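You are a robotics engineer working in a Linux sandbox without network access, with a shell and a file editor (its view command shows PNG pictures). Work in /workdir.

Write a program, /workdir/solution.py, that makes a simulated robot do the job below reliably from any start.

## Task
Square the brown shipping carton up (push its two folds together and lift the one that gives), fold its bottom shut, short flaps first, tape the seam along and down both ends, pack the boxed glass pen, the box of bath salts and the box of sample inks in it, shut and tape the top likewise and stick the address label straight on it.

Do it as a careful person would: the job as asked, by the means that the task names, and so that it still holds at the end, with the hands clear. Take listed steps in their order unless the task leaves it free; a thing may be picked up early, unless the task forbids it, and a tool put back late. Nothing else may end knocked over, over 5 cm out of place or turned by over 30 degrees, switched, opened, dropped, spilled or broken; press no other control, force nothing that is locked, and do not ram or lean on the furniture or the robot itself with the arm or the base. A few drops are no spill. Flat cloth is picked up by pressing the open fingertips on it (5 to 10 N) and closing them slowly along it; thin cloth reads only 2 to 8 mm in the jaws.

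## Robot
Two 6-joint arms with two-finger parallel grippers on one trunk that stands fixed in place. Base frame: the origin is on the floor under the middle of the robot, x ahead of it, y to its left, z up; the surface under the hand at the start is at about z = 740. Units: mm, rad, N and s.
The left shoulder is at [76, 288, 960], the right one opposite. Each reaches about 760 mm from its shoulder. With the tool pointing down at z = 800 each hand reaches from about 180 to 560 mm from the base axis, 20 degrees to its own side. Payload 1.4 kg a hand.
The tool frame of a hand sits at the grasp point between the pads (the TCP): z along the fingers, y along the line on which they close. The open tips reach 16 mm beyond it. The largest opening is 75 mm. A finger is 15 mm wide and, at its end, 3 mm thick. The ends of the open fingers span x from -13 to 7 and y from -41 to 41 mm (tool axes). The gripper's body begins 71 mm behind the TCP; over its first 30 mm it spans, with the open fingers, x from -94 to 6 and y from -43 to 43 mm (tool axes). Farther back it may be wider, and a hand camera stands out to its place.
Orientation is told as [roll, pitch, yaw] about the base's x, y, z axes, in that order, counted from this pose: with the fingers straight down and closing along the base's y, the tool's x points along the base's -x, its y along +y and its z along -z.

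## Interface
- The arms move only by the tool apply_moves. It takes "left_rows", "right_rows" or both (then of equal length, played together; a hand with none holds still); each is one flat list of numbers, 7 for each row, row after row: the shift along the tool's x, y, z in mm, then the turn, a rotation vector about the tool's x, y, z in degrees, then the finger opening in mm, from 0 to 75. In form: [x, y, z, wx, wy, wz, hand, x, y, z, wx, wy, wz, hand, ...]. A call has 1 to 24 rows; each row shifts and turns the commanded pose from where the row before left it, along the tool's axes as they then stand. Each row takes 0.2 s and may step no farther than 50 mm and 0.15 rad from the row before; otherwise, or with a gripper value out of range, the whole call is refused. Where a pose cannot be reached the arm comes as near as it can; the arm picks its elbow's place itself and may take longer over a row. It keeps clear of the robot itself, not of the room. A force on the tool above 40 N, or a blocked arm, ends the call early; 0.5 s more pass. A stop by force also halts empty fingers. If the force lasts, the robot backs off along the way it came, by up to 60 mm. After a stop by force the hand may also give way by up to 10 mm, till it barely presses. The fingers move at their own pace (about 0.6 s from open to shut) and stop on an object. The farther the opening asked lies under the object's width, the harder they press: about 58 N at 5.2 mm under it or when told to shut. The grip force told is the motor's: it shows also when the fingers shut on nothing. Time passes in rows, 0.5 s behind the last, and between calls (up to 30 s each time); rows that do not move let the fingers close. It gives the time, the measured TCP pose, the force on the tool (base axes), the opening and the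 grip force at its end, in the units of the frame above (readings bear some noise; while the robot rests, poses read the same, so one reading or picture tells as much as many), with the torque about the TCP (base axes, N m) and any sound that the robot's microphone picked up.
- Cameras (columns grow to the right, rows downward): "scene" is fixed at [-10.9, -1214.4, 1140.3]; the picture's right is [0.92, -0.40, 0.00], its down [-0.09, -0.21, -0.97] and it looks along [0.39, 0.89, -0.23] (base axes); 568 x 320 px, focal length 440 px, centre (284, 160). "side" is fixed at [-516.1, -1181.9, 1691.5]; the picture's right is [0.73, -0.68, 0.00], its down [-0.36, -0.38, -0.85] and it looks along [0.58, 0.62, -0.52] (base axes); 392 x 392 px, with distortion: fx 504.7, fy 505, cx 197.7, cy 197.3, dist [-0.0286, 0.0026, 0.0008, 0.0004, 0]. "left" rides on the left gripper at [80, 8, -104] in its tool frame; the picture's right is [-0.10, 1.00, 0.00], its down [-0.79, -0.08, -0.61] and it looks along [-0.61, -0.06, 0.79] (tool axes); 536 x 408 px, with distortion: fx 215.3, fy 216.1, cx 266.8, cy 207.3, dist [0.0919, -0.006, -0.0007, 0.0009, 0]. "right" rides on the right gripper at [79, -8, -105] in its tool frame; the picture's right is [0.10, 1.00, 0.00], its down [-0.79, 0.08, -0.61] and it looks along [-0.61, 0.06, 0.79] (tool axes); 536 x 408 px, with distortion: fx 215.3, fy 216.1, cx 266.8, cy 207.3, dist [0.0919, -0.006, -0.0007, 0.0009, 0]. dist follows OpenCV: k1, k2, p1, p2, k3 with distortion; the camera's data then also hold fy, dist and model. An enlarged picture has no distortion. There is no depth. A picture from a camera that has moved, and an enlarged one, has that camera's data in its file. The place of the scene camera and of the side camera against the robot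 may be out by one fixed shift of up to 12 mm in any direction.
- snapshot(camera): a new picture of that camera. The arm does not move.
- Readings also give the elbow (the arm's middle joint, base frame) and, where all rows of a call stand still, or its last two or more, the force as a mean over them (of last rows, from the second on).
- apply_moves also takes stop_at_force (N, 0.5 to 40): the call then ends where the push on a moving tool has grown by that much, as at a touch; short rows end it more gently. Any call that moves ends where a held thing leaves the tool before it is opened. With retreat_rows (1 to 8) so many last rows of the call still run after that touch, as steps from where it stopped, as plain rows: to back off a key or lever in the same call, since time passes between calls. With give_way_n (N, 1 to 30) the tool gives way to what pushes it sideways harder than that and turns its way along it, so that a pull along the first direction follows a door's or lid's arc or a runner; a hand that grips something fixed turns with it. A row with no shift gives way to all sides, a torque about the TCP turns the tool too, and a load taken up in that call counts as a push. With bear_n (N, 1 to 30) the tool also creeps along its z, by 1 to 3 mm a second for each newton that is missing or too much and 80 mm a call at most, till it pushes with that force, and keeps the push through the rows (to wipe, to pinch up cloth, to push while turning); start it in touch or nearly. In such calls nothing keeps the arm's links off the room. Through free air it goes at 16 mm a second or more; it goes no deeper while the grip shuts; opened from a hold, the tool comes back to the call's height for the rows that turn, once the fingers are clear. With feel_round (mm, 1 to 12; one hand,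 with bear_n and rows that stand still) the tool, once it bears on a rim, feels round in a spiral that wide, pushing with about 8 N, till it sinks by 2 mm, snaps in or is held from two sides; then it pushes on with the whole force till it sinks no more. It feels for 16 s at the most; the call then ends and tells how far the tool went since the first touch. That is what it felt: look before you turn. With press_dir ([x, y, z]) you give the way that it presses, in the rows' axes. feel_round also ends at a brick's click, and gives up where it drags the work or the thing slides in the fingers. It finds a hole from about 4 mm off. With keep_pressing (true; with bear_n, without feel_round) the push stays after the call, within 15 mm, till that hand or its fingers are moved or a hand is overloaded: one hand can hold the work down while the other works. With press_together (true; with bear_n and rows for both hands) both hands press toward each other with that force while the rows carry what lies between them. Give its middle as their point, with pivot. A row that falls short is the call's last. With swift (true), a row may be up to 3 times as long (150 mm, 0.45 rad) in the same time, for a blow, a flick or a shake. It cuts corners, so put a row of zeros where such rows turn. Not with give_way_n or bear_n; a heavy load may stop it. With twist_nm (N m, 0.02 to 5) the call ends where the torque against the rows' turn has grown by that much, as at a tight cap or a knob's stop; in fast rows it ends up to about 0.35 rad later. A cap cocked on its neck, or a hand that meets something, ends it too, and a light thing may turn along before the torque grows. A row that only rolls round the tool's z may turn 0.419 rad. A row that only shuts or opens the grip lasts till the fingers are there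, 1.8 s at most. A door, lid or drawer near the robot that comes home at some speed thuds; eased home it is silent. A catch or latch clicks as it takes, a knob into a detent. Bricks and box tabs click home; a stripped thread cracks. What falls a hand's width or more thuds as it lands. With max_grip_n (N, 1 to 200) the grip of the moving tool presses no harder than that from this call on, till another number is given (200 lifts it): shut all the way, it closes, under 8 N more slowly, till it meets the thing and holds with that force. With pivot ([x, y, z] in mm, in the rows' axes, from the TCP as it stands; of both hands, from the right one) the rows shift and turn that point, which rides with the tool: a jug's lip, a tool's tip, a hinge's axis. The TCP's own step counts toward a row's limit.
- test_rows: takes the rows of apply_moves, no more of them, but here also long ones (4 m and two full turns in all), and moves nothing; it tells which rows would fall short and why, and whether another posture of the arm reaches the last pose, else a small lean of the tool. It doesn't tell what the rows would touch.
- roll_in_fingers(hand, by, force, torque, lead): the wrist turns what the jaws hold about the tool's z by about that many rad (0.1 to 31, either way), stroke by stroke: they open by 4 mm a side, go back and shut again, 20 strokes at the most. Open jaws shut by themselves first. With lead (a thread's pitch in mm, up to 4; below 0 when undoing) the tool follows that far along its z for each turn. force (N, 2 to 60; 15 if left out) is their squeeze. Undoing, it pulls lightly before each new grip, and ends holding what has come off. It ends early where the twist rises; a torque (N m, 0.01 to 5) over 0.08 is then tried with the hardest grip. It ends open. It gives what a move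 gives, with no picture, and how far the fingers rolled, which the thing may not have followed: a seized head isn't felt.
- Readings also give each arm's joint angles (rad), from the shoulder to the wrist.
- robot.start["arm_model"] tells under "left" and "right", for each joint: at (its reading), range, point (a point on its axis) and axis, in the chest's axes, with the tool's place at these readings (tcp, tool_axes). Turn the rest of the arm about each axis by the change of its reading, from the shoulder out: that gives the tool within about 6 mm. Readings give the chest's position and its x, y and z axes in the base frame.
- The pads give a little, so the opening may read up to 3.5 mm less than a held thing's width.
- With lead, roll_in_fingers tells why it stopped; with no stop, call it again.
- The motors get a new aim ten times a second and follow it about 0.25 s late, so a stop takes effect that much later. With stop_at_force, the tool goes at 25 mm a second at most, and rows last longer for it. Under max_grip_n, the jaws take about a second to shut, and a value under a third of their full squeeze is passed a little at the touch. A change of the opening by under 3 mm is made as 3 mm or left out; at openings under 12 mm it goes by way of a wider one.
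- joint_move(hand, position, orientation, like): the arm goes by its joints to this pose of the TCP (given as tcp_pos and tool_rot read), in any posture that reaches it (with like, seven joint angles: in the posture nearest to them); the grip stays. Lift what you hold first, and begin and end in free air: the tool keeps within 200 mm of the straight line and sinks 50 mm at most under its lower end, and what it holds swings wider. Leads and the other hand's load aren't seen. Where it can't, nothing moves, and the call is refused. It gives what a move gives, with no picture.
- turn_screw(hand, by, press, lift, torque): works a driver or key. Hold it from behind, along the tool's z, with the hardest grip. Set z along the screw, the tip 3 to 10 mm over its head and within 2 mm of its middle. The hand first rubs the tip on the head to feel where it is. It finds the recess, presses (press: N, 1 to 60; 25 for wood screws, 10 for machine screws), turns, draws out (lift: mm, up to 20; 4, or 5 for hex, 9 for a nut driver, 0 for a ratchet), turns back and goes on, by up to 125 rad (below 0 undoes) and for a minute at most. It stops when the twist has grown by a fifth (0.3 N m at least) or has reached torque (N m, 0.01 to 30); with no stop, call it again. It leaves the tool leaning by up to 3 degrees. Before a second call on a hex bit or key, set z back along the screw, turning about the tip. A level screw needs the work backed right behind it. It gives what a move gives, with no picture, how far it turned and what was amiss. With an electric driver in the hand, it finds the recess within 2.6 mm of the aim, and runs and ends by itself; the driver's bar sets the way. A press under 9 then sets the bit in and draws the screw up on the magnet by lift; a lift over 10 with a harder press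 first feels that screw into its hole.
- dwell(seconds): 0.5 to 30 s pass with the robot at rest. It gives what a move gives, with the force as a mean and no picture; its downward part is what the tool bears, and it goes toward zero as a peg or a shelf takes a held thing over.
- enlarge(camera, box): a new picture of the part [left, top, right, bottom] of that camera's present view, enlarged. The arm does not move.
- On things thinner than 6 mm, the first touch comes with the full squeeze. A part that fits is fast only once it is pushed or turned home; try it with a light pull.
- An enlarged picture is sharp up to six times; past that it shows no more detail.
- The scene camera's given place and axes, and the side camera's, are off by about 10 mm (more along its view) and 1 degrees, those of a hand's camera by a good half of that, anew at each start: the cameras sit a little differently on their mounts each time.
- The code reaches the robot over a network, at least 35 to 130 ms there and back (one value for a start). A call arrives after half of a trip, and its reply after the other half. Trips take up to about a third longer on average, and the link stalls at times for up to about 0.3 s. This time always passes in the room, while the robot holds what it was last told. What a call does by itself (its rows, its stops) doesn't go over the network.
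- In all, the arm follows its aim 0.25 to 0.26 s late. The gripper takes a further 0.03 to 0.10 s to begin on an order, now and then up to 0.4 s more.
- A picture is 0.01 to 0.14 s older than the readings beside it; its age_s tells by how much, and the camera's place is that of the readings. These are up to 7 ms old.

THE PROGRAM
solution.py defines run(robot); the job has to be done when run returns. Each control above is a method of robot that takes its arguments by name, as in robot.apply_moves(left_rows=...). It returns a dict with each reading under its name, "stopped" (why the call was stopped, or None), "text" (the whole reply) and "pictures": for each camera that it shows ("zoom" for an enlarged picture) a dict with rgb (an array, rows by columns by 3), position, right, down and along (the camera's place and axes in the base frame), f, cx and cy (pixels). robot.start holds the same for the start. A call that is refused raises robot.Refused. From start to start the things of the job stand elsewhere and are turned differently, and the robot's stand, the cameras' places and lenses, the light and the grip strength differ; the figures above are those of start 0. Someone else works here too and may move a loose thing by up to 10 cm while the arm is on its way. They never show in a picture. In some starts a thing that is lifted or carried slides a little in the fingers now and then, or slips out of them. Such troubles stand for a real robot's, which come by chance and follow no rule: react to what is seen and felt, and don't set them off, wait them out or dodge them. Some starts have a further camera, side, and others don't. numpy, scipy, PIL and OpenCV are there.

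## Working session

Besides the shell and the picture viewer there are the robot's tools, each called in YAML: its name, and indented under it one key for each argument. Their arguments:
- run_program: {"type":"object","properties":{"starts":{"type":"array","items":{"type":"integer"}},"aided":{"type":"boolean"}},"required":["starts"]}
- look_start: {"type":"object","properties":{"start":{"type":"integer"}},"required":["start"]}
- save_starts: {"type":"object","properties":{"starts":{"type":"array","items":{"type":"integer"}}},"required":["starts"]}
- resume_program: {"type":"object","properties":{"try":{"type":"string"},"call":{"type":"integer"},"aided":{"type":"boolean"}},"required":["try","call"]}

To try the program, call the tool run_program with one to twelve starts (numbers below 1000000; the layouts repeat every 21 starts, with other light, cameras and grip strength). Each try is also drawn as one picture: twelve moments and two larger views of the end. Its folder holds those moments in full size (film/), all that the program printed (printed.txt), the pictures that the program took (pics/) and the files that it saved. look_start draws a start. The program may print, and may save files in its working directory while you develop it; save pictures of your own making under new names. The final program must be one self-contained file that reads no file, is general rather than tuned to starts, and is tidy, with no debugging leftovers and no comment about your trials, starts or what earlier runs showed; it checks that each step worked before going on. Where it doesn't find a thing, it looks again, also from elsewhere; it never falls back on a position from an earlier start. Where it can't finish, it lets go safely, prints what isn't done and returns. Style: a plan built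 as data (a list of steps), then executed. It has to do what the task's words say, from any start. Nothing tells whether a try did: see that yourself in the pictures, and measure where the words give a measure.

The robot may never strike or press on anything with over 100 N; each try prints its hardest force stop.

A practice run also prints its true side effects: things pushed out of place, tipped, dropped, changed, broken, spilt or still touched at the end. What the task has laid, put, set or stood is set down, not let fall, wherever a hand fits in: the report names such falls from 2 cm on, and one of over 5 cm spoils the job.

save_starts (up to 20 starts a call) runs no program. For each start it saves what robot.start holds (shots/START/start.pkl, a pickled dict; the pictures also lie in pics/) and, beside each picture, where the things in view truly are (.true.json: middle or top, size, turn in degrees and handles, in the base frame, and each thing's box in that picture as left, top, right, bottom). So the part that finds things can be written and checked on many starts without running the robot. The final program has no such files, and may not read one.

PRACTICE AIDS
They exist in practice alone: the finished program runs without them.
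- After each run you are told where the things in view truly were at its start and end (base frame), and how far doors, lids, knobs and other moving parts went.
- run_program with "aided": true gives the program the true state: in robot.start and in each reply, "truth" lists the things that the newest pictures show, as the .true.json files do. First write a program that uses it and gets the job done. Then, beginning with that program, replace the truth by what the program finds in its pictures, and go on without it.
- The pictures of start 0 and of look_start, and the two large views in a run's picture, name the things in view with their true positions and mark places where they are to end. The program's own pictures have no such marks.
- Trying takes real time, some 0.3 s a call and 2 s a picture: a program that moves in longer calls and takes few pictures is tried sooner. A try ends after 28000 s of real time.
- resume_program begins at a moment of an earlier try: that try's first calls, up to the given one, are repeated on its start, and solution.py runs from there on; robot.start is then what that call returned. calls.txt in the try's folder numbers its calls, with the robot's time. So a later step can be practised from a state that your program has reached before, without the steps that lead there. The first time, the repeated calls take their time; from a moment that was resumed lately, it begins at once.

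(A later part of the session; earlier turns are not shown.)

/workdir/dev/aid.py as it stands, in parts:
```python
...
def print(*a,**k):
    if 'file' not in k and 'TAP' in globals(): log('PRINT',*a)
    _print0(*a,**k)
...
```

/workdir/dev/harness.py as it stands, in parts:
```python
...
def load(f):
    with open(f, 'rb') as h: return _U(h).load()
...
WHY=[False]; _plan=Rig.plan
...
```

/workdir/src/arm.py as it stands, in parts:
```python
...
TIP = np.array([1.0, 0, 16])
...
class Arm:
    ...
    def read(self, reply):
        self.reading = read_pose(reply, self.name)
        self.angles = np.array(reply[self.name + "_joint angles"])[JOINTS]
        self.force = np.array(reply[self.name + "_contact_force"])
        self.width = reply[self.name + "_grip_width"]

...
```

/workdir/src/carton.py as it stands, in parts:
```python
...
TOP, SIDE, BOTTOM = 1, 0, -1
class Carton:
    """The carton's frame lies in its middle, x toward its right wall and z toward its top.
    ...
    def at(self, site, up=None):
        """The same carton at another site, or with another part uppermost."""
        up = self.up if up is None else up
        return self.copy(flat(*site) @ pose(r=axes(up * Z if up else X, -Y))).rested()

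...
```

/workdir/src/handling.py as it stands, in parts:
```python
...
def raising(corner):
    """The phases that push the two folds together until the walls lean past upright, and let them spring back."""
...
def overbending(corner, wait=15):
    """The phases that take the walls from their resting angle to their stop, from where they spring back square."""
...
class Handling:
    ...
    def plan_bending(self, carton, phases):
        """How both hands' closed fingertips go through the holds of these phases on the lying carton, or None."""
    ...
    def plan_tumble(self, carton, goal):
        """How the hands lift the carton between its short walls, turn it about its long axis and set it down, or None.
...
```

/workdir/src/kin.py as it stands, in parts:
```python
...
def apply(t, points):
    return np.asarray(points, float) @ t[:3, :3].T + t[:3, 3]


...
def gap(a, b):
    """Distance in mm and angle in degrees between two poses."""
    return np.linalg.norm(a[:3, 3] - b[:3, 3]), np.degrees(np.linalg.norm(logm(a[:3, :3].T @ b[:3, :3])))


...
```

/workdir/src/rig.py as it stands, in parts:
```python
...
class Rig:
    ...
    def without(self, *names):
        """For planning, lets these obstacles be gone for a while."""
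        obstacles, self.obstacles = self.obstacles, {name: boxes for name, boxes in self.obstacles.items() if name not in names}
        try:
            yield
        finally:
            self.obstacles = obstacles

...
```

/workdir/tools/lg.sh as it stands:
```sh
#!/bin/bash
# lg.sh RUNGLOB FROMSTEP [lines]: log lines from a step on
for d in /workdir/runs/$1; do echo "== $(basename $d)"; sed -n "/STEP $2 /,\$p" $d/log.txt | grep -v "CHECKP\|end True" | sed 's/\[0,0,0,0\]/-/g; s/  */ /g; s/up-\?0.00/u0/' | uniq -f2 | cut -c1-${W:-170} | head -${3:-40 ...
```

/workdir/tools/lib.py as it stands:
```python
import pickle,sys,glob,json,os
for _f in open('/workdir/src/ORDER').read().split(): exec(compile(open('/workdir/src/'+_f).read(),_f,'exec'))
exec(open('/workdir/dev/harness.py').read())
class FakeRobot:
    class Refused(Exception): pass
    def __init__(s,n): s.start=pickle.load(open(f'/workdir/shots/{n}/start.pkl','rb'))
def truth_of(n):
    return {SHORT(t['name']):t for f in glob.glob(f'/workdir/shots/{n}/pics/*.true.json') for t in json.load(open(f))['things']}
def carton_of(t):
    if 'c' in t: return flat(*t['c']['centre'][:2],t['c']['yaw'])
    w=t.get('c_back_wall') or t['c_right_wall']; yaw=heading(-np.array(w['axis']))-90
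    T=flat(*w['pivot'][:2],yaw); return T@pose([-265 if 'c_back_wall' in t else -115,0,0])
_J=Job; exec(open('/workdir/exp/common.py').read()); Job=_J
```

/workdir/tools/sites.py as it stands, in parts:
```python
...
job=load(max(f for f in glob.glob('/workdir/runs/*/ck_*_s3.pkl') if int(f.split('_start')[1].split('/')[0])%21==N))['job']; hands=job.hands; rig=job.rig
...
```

```bash
cd /workdir && cat > /tmp/t.py <<'E'
exec(open('/workdir/tools/lib.py').read())
d=load('/workdir/runs/062_start3/ck_0167_s9.pkl'); job=d['job']; rig=job.rig; a=rig.right; l=rig.left; c=job.hands.carton
ways,grips,pushes,end=job.plan_tumble(c,BOTTOM)
for arm in rig.arms:
    w=ways[arm]
    for k,p in enumerate(w.poses):
        print(arm.name,k,(pushes[arm][k]@p[:3,:3]).round(2).tolist(),'z',p[:3,2].round(2).tolist(),'x',p[:3,0].round(2).tolist(),apply(p,TIP),np.degrees(w.qs[k]).round(), round(gap(p,w.poses[max(k-1,0)])[1]))
E
python3 /tmp/t.py
```

```text
left 0 [-0.36, -0.0, 0.93] z [0.17, -0.96, -0.22] x [0.69, 0.27, -0.67] [427.7 -59.3 817.4] [ 33.  45. 129. -66.  44. -59.] 0
left 1 [-0.36, -0.0, 0.93] z [0.17, -0.96, -0.22] x [0.69, 0.27, -0.67] [425.8 -81.2 818.2] [ 36.  46. 126. -65.  47. -58.] 0
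left 2 [-0.24, -0.0, 0.97] z [0.08, -0.99, -0.13] x [0.7, 0.15, -0.7] [425.7 -81.8 838.3] [ 33.  46. 125. -69.  39. -54.] 7
left 3 [-0.12, 0.0, 0.99] z [0.0, -1.0, -0.05] x [0.53, 0.05, -0.85] [425.7 -77.8 865.4] [ 30.  45. 122. -72.  30. -36.] 14
left 4 [-0.12, -0.0, 0.99] z [0.01, -1.0, -0.06] x [0.33, 0.06, -0.94] [425.4 -73.3 887.3] [ 29.  40. 121. -66.  30. -24.] 13
left 5 [-0.12, 0.0, 0.99] z [0.01, -1.0, -0.06] x [0.11, 0.06, -0.99] [424.9 -68.7 902.8] [ 28.  37. 120. -60.  29. -12.] 13
left 6 [-0.12, -0.0, 0.99] z [0.01, -1.0, -0.07] x [-0.11, 0.07, -0.99] [424.3 -64.3 911.3] [ 27.  37. 118. -56.  28.  -0.] 13
left 7 [-0.12, 0.0, 0.99] z [0.01, -1.0, -0.07] x [-0.33, 0.07, -0.94] [423.8 -59.8 912.2] [ 26.  37. 116. -54.  26.  12.] 13
left 8 [-0.12, -0.0, 0.99] z [0.01, -1.0, -0.08] x [-0.53, 0.06, -0.84] [423.6 -55.4 905.5] [ 25.  40. 114. -53.  25.  24.] 13
left 9 [-0.12, 0.0, 0.99] z [0.0, -1.0, -0.09] x [-0.71, 0.06, -0.7] [423.6 -51.1 891.5] [ 24.  44. 112. -54.  24.  35.] 13
left 10 [-0.12, 0.0, 0.99] z [0.0, -1.0, -0.09] x [-0.71, 0.06, -0.7] [423.6 -51.1 871.5] [ 24.  47. 112. -58.  24.  35.] 0
left 11 [-0.12, 0.0, 0.99] z [0.0, -1.0, -0.09] x [-0.71, 0.06, -0.7] [421.6 -29.2 871.5] [ 21.  46. 115. -58.  22.  34.] 0
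right 0 [0.32, -0.52, 0.8] z [0.36, 0.75, -0.56] x [0.57, 0.3, 0.77] [ 402.7 -343.1  819.5] [-37.  41. 118.  38.  36.  93.] 0
right 1 [0.32, -0.52, 0.8] z [0.36, 0.75, -0.56] x [0.57, 0.3, 0.77] [ 404.6 -321.2  818.7] [-34.  38. 123.  31.  35.  99.] 0
right 2 [0.32, -0.52, 0.8] z [0.36, 0.75, -0.56] x [0.57, 0.3, 0.77] [ 404.6 -321.2  838.7] [-34.  35. 122.  35.  35.  99.] 0
right 3 [-0.02, -0.34, 0.94] z [0.3, 0.91, -0.29] x [0.74, -0.03, 0.68] [ 409. -315.  869.] [-34.  47. 109.  67.  23.  91.] 27
right 4 [-0.04, -0.36, 0.93] z [0.3, 0.91, -0.29] x [0.74, -0.03, 0.68] [ 413.5 -310.7  893.2] [-33.  42. 109.  69.  23.  93.] 0
right 5 [-0.06, -0.37, 0.93] z [0.3, 0.91, -0.29] x [0.74, -0.03, 0.68] [ 418.2 -306.5  909.9] [-32.  39. 109.  70.  22.  95.] 0
right 6 [-0.08, -0.4, 0.91] z [0.3, 0.91, -0.29] x [0.74, -0.03, 0.68] [ 423.  -302.2  918.2] [-31.  38. 109.  70.  21.  97.] 0
right 7 [0.08, -0.42, 0.9] z [0.3, 0.91, -0.29] x [0.45, 0.13, 0.88] [ 427.7 -298.1  917.9] [-30.  41. 105.  68.  21.  77.] 22
right 8 [0.08, -0.45, 0.89] z [0.3, 0.91, -0.29] x [0.45, 0.13, 0.88] [ 432.2 -293.7  908.8] [-29.  42. 105.  64.  20.  80.] 0
right 9 [0.09, -0.47, 0.88] z [0.3, 0.91, -0.29] x [0.45, 0.13, 0.88] [ 436.4 -289.2  891.5] [-28.  45. 106.  59.  20.  82.] 0
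right 10 [0.09, -0.47, 0.88] z [0.3, 0.91, -0.29] x [0.45, 0.13, 0.88] [ 436.4 -289.2  871.5] [-28.  48. 106.  56.  20.  82.] 0
right 11 [-0.09, -0.47, 0.88] z [0.3, 0.91, -0.29] x [0.74, -0.03, 0.68] [ 438.4 -310.7  871.5] [-31.  48. 104.  64.  21.  98.] 22
```

View /tmp/m.png

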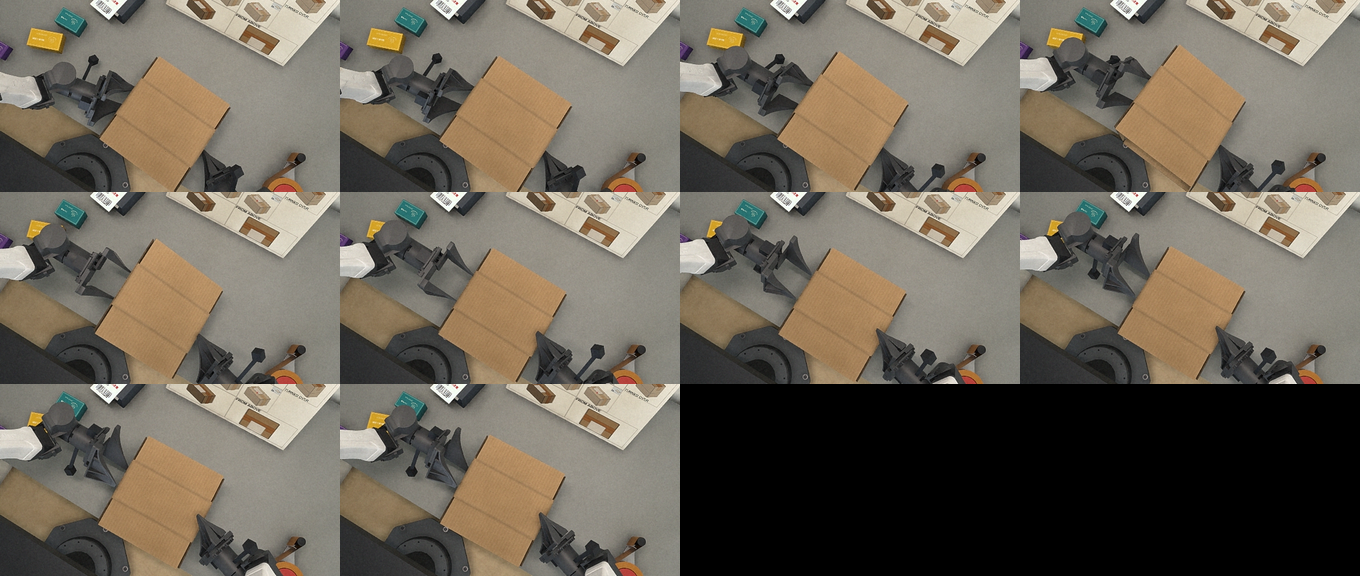

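```bash
cd /workdir && tools/lg.sh '062_start4' 6 40 | cut -c1-200; ls runs/062_start4/ck*; grep sites runs/062_start*/log.txt | cut -c1-330
```

```text
== 062_start4
113 223s STEP 6 slide the flat carton to its site
117 231s seen [363.5, -226.0, 12.8] u0 c2.1 - - cpu1
117 231s true [364.5, -226.4, 12.7] u0 c2.0 - - 
124 246s . arrived l[-0.1 -0.8 0.6] r[-1. -0.1 -0.2] | [364.5, -226.5, 12.7] u0 c2.0 - -
133 257s seen [399.6, -272.8, 6.5] u0 c2.2 - - cpu1
133 257s true [398.8, -273.4, 6.3] u0 c2.0 - - 
133 257s STEP 7 push the carton's folds together
139 268s . arrived l[-0.8 0.7 -0.4] r[ 0.2 -0.8 -1.3] | [398.8, -273.4, 6.3] u0 c2.0 - -
142 271s . bent 2.2 l[-0.9 1.1 1.8] r[ 0.5 -2.8 0.5] | [398.9, -273.4, 6.3] u0 c2.0 - -
144 276s . bent 13.0 l[-1.6 -2.1 1.9] r[-7.7 12.7 -3.9] | [395.8, -267.5, 5.6] u0 c12.5 - -
145 281s . bent 54.0 l[-0.9 0.1 -1. ] r[-4. 3.8 -4.8] | [394.4, -241.6, 5.9] u0 c52.0 - -
146 286s . bent 116.0 l[-1.7 0.1 -1.4] r[-0.6 9. -5.6] | [387.1, -158.3, 6.5] u0 c119.9 - -
148 304s . bent 62.0 l[-0.6 1.4 -1.2] r[ 0.4 0.3 -2.2] | [394.5, -220.6, 6.7] u0 c71.1 - -
152 309s seen [413.9, -240.7, -2.2] u0 c67.6 [-1,0,-1,0] [0,0,1,1] cpu1
152 309s true [410.0, -241.3, -2.5] u0 c67.4 - - 
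152 309s STEP 8 square the carton
152 309s PRINT square the carton: the hands cannot reach the carton's folds
167 329s end False cpu0
167 329s PRINT stopped after step 8
runs/062_start4/ck_0051_s3.pkl
runs/062_start4/ck_0051_s4.pkl
runs/062_start4/ck_0089_s5.pkl
runs/062_start4/ck_0113_s6.pkl
runs/062_start4/ck_0133_s7.pkl
runs/062_start4/ck_0152_s8.pkl
runs/062_start0/log.txt:51 109s   sites {1: [405, -165, 3], -1: [415, -170, 3], 0: [380, -215, -5]} {1: 40, -1: 33} {1: [390, -165, 3], -1: [400, -170, 3]}
runs/062_start3/log.txt:49 113s   sites {1: [435, -165, 3], -1: [430, -170, 3], 0: [410, -200, -5]} {1: 40, -1: 40} {1: [435, -165, 3], -1: [430, -170, 3]}
runs/062_start4/log.txt:51 114s   sites {1: [450, -165, 3], -1: [430, -170, 3], 0: [395, -200, 5]} {1: 33, -1: 40} {1: [450, -165, 3], -1: [430, -170, 3]}
runs/062_start5/log.txt:49 109s   sites {1: [435, -165, 3], -1: [430, -170, 3], 0: [410, -200, -5]} {1: 40, -1: 40} {1: [420, -180, 3], -1: [415, -170, 3]}
```

```bash
cd /workdir && cat tools/sites.py; cat > /tmp/t.py <<'E'
exec(open('/workdir/tools/lib.py').read())
d=load('/workdir/runs/062_start4/ck_0152_s8.pkl'); job=d['job']; rig=job.rig; a=rig.right; l=rig.left; c=job.hands.carton; WHY[0]='print'
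print([x.errors[:6] for x in rig.arms], np.degrees(l.chain.low),np.degrees(l.chain.high))
job.hands.plan_bending(c,overbending(c.corner))
WHY[0]=False
with rig.without('room','tape gun','pen','inks','bath salts','address label','label'):
  for name,ph in (('raise',raising(2)),('over',overbending(64))):
    print(name)
    for x in range(350,471,20):
        print(x,' | '.join(''.join('#' if job.hands.plan_bending(Carton(np.eye(4)).at([x,y,yaw],SIDE),ph) else '.' for y in range(-120,-281,-20)) for yaw in (-15,-5,5,15)))
E
time python3 /tmp/t.py
```

```text
"""which check fails at which site: python3 tools/sites.py LAYOUT UP(1,-1,0) [slant]"""
import os; os.environ['OMP_NUM_THREADS']=os.environ['OPENBLAS_NUM_THREADS']='1'
exec(open('/workdir/tools/lib.py').read())
import time
N,up=int(sys.argv[1]),int(sys.argv[2]); slant=float(sys.argv[3]) if len(sys.argv)>3 else 40; yaw=IDEAL_SITES[up][2]
job=load(max(f for f in glob.glob('/workdir/runs/*/ck_*_s3.pkl') if int(f.split('_start')[1].split('/')[0])%21==N))['job']; hands=job.hands; rig=job.rig
for a in rig.arms: a.goal=PARKED[a.name]; a.calibrate(a.errors)
print(N,'label',job.label.frame[:2,3].round(),round(heading(job.label.frame[:,0])),'table',job.sight.table[:2,3].round(),'board',rig.obstacles['room'][0].frame[:2,3].round(),'J4',[a.errors[3].round(1) for a in rig.arms])
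empty=Carton(np.eye(4)); job.sites.update({k:np.array(v,float) for k,v in IDEAL_SITES.items()}); T={}
def why(c):
    turned=c.at([*c.site[:2],slant]); out=''
    tests=[('t',lambda:job.sight.on_table(c.frame[:3,3],90 if c.up else 70))]
    if c.up==SIDE: tests+=[('r',lambda:hands.has_room([lying_carton(bed_of(c),k) for k in (2,45,90,136)])),('b',lambda:hands.plan_bending(c,raising(2)+overbending(66))),('u',lambda:hands.plan_tumble(c,c.at(job.sites[BOTTOM],BOTTOM)))]
    else: tests+=[('r',lambda:hands.has_room([c,turned,c.at(c.site,SIDE)])),('u',lambda:hands.plan_tumble(c.at(c.site,SIDE),c)),('p',lambda:hands.plan_push(c,turned)),('s',lambda:hands.plan_folding(c,SHORT_WALLS)),('l',lambda:hands.plan_folding(turned.folded(SHORT_WALLS,c.up,90),LONG_WALLS)),('g',lambda:job.plan_taping(turned)),('a',lambda:c.up==BOTTOM or job.labelling.plan(shut(turned),job.label.frame))]
    for k,f in tests:
        t0=time.time(); ok=f(); T[k]=T.get(k,0)+time.time()-t0
        if not ok: out+=k
        if not ok and k in 'tr': break
    return (out or '#').ljust(5)
with rig.without(job.gun.name,*job.goods):
    ys=range(-140,-291,-30); print('x\\y',*[str(y).ljust(5) for y in ys])
    for x in range(450,329,-20): print(x,' '.join(why((empty.folded(WALLS,BOTTOM,90) if up==TOP else empty).at([x,y,yaw],up)) for y in ys))
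print({k:round(v) for k,v in T.items()})
[array([-0.2, -0.1,  0.8,  0.9,  0.2, -2.9]), array([ 0. ,  0.1,  0.6, -2.3, -0.6,  0.6])] [-142.3  -82.3   28.6  -84.2    5.1 -114.6] [167.1 112.1 170.4  85.1 175.1 111.7]
raise
350 ######### | ######### | ######### | #########
370 ######### | ######### | ######### | #########
390 ######### | ######### | ######### | #########
410 ######### | ######### | ######### | #########
430 ######### | ######### | ######### | #########
450 ########. | ######### | ######### | #########
470 #####.... | ######### | ######### | #########
over
350 ######### | ######### | ######### | #########
370 ######### | ######### | ######### | #########
390 ######### | ######### | ######### | #########
410 ######### | ######### | ######### | #########
430 ######### | ######### | ######### | #########
450 ######### | ######### | ######### | #########
470 ######### | ######### | ######### | #########
real	1m51.112s
user	1m46.153s
sys	0m0.129s
```

```bash
cd /workdir && cat src/things.py src/carrying.py src/packing.py
```

```text
# ----------------------------------------------------------------------------------------------------------------------
# Loose things
# ----------------------------------------------------------------------------------------------------------------------


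class Thing:
    """A loose thing. Its frame lies in its middle, with x along it and z up as it lies on the table.

    Its grasp is the pose of the tool that holds it, in its frame."""

    yaws = np.arange(0, 180, 15)

    def __init__(self, name, colour, parts, weight, width, squeeze):
        self.name, self.colour, self.parts = name, colour, np.array(parts, float)
        self.weight, self.width, self.squeeze = weight, width, squeeze
        self.size = self.parts[:, 1].max(axis=0) - self.parts[:, 0].min(axis=0)
        self.frame = self.grasp = self.seen_grasp = self.home = None

    def boxes(self, frame):
        return [Box(frame, low, high) for low, high in self.parts]

    def marks(self, frame):
        """The parts that have its colour."""
        return self.boxes(frame)

    def shades(self, frame):
        """Other parts of it, which may hide those."""
        return []

    def balls(self):
        return np.vstack([box.balls(24) for box in self.boxes(np.eye(4))])

    def span(self, frames, way):
        """For frames of it, how far it stretches along a direction."""
        return np.abs(way @ frames[:, :3, :3]) @ self.size

    def lying(self, x, y, yaw):
        return flat(x, y, yaw, TABLE - self.parts[:, 0, 2].min())


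def boxed(name, colour, size, weight):
    return Thing(name, colour, [[np.multiply(size, -0.5), np.multiply(size, 0.5)]], weight, size[1], 15)


class Gun(Thing):
    """The tape gun as it lies on its side: x points to its nose, y to its roll."""

    yaws = np.arange(0, 360, 15)

    def __init__(self):
        parts = [[[-153, -29, -16], [-15, -5, 16]], [[-12, -42, -29], [90, 58, 29]], [[90, -60, -29], [152, -18, 29]]]
        super().__init__("tape gun", "red", parts, 5.6, 22, 200)

    def marks(self, frame):
        return disc(frame @ pose([38, 7.5, 0]), 35.5, 22.5, 23.5, 8) + [Box(frame, [-153, -28, -14], [-22, -6.5, 14])]

    def shades(self, frame):
        return disc(frame @ pose([38, 7.5, 0]), 54, -26, 21, 4)

    def balls(self):
        roll = [[39 + 33 * np.cos(a), 8 + 33 * np.sin(a), z, 22] for a in np.arange(8) * np.pi / 4 for z in (-10, 10)]
        nose = [[x, y, z, 15] for x, y in ((140, -48), (115, -28), (130, -25)) for z in (-16, 16)]
        return np.array(roll + nose + [[x, -17, 0, 17] for x in range(-138, -10, 20)], float)


def disc(frame, radius, low, high, count):
    """Boxes that together make a round slab."""
    half = radius * np.tan(np.pi / 2 / count)
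    return [Box(nudged(frame, [0, 0, 180 * k / count]), [-radius, -half, low], [radius, half, high]) for k in range(count)]


class Label(Thing):
    """The label on its feeder, with x pointing away from the end that juts out."""

    yaws = np.arange(-48, 49, 12)

    def __init__(self):
        super().__init__("label", "white", [[[-35, -60, -75], [85, 60, 0]], [[-58, -39, -3], [0, 39, 1]]], 0, 0, 200)

    def marks(self, frame):
        return [Box(frame, [-57, -38, -0.2], [57, 38, 0.2])]


def gun_grasp(toward_nose, lean):
    """A grasp of the gun's handle from above, with the hand's camera toward its nose or away from it."""
    if toward_nose:
        return pose([-34, -17, -8], rot(Y, lean) @ axes(-Z, X))
    return pose([-62 + lean / 1.5, -17, -7], rot(Y, -lean) @ DOWN)


def box_grasp(thing, flipped=False, lean=0.0, roll=0.0, off_centre=0.0):
    """A grasp across a box from above, with the hand's camera toward its x or, flipped, away from it."""
    turned = rot(Z, 180 * flipped)
    return pose(turned @ [off_centre, 0, thing.size[2] / 2 - 5 - abs(lean) / 6], turned @ rot(X, roll) @ rot(Y, lean) @ axes(-Z, X))
# ----------------------------------------------------------------------------------------------------------------------
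# Taking things and setting them down
# ----------------------------------------------------------------------------------------------------------------------

HOVER = 60 * Z


def load_of(thing, grasp):
    return dict(held=moved(inv(grasp), thing.balls()), weight=thing.weight, middle=inv(grasp)[:3, 3])


class Carrying:
    """Takes things and sets them down."""

    def __init__(self, rig, sight):
        self.rig, self.sight, self.loads, self.lost = rig, sight, {}, []

    def rate(self, arm, thing, frames, grasps, spare=16):
        """For each frame of the thing and each grasp, how awkward it is to take it there or to set it down."""
        tools = np.reshape(frames, (-1, 1, 4, 4)) @ np.reshape(grasps, (-1, 4, 4))
        costs = np.zeros(tools.shape[:2])
        for above in (0 * Z, HOVER):
            qs, slack = arm.chain.inverse(pose(above) @ tools)
            free = np.full(len(qs), -1.0)
            if (slack > 0).any():
                free[slack > 0] = self.rig.clearance(arm, qs[slack > 0], (thing.name, "table", "arm"), min(thing.width + spare, 75))
            costs += np.where(free > 2, 60 * np.maximum(0.3 - slack, 0) ** 2 + 0.01 * np.maximum(25 - free, 0) ** 2, np.inf).reshape(costs.shape)
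        return costs

    def plan_move(self, arm, thing, grasps, grasp_costs, spots, spot_costs):
        """The best grasp with which to take the thing to one of these spots, and that spot; or None."""
        here = self.rate(arm, thing, thing.frame, grasps)[0] + grasp_costs
        usable = np.argsort(here)[:min(np.isfinite(here).sum(), 16)]
        balls, spots = thing.balls(), np.array(spots)
        centres = balls[:, :3] @ spots[:, :3, :3].transpose(0, 2, 1) + spots[:, None, :3, 3]
        room = np.min([(box.distance(centres) - balls[:, 3]).min(axis=1) for box in self.rig.besides(thing.name) + TRUNK], axis=0)
        good = (room > 10) & self.sight.on_table(spots[:, :3, 3], 50) & (self.sight.on_table(centres, 5).mean(axis=1) > 0.75)
        spot_costs = np.where(good, spot_costs + 0.005 * np.maximum(45 - room, 0) ** 2, np.inf)
        free = np.argsort(spot_costs)[:min(np.isfinite(spot_costs).sum(), 600)]
        if not len(usable) or not len(free):
            return None
        costs = self.rate(arm, thing, spots[free], np.array(grasps)[usable]) + here[usable] + spot_costs[free, None]
        spot, grasp = np.unravel_index(costs.argmin(), costs.shape)
        return (grasps[usable[grasp]], spots[free[spot]]) if np.isfinite(costs.min()) else None

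    def hover(self, arm, thing, grasp):
        """Takes the open hand over the thing, and follows it till two looks agree on where it lies."""
        rig = self.rig
        for _ in range(5):
            spare = first((spare if np.isfinite(self.rate(arm, thing, thing.frame, grasp, spare)) else None for spare in (34, 24, 16)),
                          f"the {thing.name} no longer lies as the grasp needs it")
            rig.fingers({arm: min(thing.width + spare, 75)})
            rig.travel(arm, pose(HOVER) @ thing.frame @ grasp)
            rig.settle(arm)
            if self.sight.relook(arm, thing):
                return
        raise Trouble(f"the {thing.name} does not stay where it is seen")

    def take(self, arm, thing, grasp):
        rig = self.rig
        rig.park(rig.other(arm))
        self.hover(arm, thing, grasp)
        at, opening = thing.frame @ grasp, arm.grip
        thing.home = thing.frame if thing.home is None else thing.home
        rig.straight({arm: [shifted(at, 0.7 * HOVER), shifted(at, 12 * Z)]}, step=15)
        if rig.settle(arm):
            rig.straight({arm: at}, rows=2)
            rig.settle(arm, within=1.5)
            rig.fingers({arm: 0}, max_grip_n=thing.squeeze)
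        if arm.grip or abs(arm.width + 1 - thing.width) > 5:
            rig.fingers({arm: opening}, max_grip_n=200)
            rig.straight({arm: shifted(at, HOVER)})
            self.sight.relook(arm, thing)
            raise Trouble(f"the hand has missed the {thing.name}")
        self.hold(arm, thing, inv(thing.frame) @ arm.tool)
        thing.seen_grasp = None
        thing.seen_grasp = self.sight.grasp_of(arm, thing)
        rig.straight({arm: shifted(at, HOVER)}, step=12)

    def hold(self, arm, thing, grasp):
        self.loads[arm], thing.grasp = thing, grasp
        self.rig.obstacles.pop(thing.name, None)
        vars(arm).update(load_of(thing, grasp))

    def regard(self, arm):
        """Looks whether the load has slid in the fingers, and tells so."""
        thing = self.loads[arm]
        seen = None if thing.seen_grasp is None else self.sight.grasp_of(arm, thing)
        if seen is None or np.less(gap(seen, thing.seen_grasp), (2.5, 1.5)).all():
            return False
        self.hold(arm, thing, thing.grasp @ inv(thing.seen_grasp) @ seen)
        thing.seen_grasp = seen
        return True

    def let_go(self, arm, spare):
        arm.unload()
        arm.relax()
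        self.rig.fingers({arm: min(self.loads.pop(arm).width + spare, 75)}, max_grip_n=200)

    def set_down(self, arm, frame):
        rig, thing = self.rig, self.loads[arm]
        rig.travel(arm, pose(HOVER) @ frame @ thing.grasp)
        self.regard(arm)
        at = frame @ thing.grasp
        rig.straight({arm: [shifted(at, 0.8 * HOVER), shifted(at, 8 * Z)]}, step=15)
        rig.settle(arm)
        rig.straight({arm: at}, {arm: -(thing.weight + 1) * Z}, rows=4, at=arm.middle)
        self.let_go(arm, 20)
        self.sight.place(thing, frame)
        rig.straight({arm: shifted(at, HOVER)}, step=15)
        self.sight.relook(arm, thing)

    def move(self, arm, thing, *choices):
        """Takes a thing to one of many spots, and tells whether it can. The choices are the arguments of plan_move."""
        plan = self.plan_move(arm, thing, *choices)
        if plan:
            self.take(arm, thing, plan[0])
            self.set_down(arm, plan[1])
        return bool(plan)

    def recover(self):
        """Backs the hands off. Sets down what they hold where they took it, and finds what has slipped out of them."""
        rig = self.rig
        rig.call("dwell", seconds=1)
        for arm, thing in list(self.loads.items()):
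            if arm.has_lost_load():
                self.let_go(arm, 75)
                self.lost.append(thing)
                thing.frame = thing.lying(*arm.tool[:2, 3], 0)
        for arm in rig.arms:
            rig.withdraw(arm)
        for arm, thing in list(self.loads.items()):
            self.set_down(arm, thing.frame)
        while self.lost:
            self.sight.search(self.lost[0])
            self.lost.pop(0)
# ----------------------------------------------------------------------------------------------------------------------
# Packing
# ----------------------------------------------------------------------------------------------------------------------

Seat = namedtuple("Seat", "across above turned lean off_centre")
SEATS = {"pen": Seat(48, 0, 0, 20, -4), "bath salts": Seat(-15, 0, 0, 0, -4), "inks": Seat(-15, 40, 90, 0, 13)}
Descent = namedtuple("Descent", "way end")


def floor_of(carton):
    """The frame on the upright carton's floor, with x along it to the robot's right."""
    return seam_of(carton) @ pose(-Z * (HEIGHT - BOARD))


def packing_grasps(thing):
    return [box_grasp(thing, flipped, off_centre=SEATS[thing.name].off_centre) for flipped in (False, True)]


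class Packing:
    """The right hand lowers the goods into the carton."""

    def __init__(self, rig, carrying):
        self.rig, self.carrying = rig, carrying

    def plan(self, carton, thing, grasp):
        """How the hand takes a thing down between the open flaps to its seat, or None.

        A leaning box is set on its near edge, and settles when it is let go."""
        arm, seat, floor, best = self.rig.right, SEATS[thing.name], floor_of(carton), None
        walls = [box for name, box in carton.panels().items() if name[-1] != BOTTOM]
        places, leans = np.mgrid[-45:46:7.5, -10:36:5].reshape(2, -1)
        heights = np.linspace(235, seat.above + 110, 5)
        for flip in (0, 180):
            end = pose([0, seat.across, seat.above + thing.size[2] / 2], rot(Z, seat.turned + flip))
            leaning = turn([0, seat.across - thing.size[1] / 2, seat.above], X, seat.lean) @ end @ grasp
            layers = [poses_of(np.column_stack([np.full(len(places), leaning[0, 3]), places, np.full(len(places), height)]),
                               spun(X, np.radians(leans - seat.lean)) @ leaning[:3, :3]) for height in heights]
            layers += [np.tile(shifted(leaning, above * (Z - Y * np.tan(np.radians(seat.lean)))), (len(places), 1, 1)) for above in (44, 0)]
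            with arm.supposing(**load_of(thing, grasp)):
                way = self.rig.plan(arm, floor @ np.array(layers), touched=[walls] * len(layers), grip=thing.width + 6, room=-8,
                                    ignore=("carton", "table", "arm", *SEATS))
            if way and (best is None or way.cost < best.way.cost):
                best = Descent(way, floor @ end)
        return best

    def lower(self, carton, thing):
        rig, arm, no_way = self.rig, self.rig.right, f"the hand finds no way into the carton with the {thing.name}"
        rig.travel(arm, first([self.plan(carton, thing, thing.grasp)], no_way).way.qs[0])
        self.carrying.regard(arm)
        way, end = first([self.plan(carton, thing, thing.grasp)], no_way)
        rig.travel(arm, way.qs[0])
        rig.settle(arm)
        rig.straight({arm: [*way.poses[1:-1], blend(way.poses[-2], way.poses[-1], 0.8)]}, step=12, degrees=3)
        self.note("lowered")
        if not rig.settle(arm):
            rig.straight({arm: way.poses[-2::-1]}, step=15, degrees=4)
            raise Trouble(f"something is in the way of the {thing.name}")
        rig.straight({arm: way.poses[-1]}, {arm: -(thing.weight + 0.5) * Z}, rows=3, at=arm.middle)
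        self.carrying.let_go(arm, 10)
        thing.frame = end
        rig.straight({arm: way.poses[-2::-1]}, step=15, degrees=4)
```

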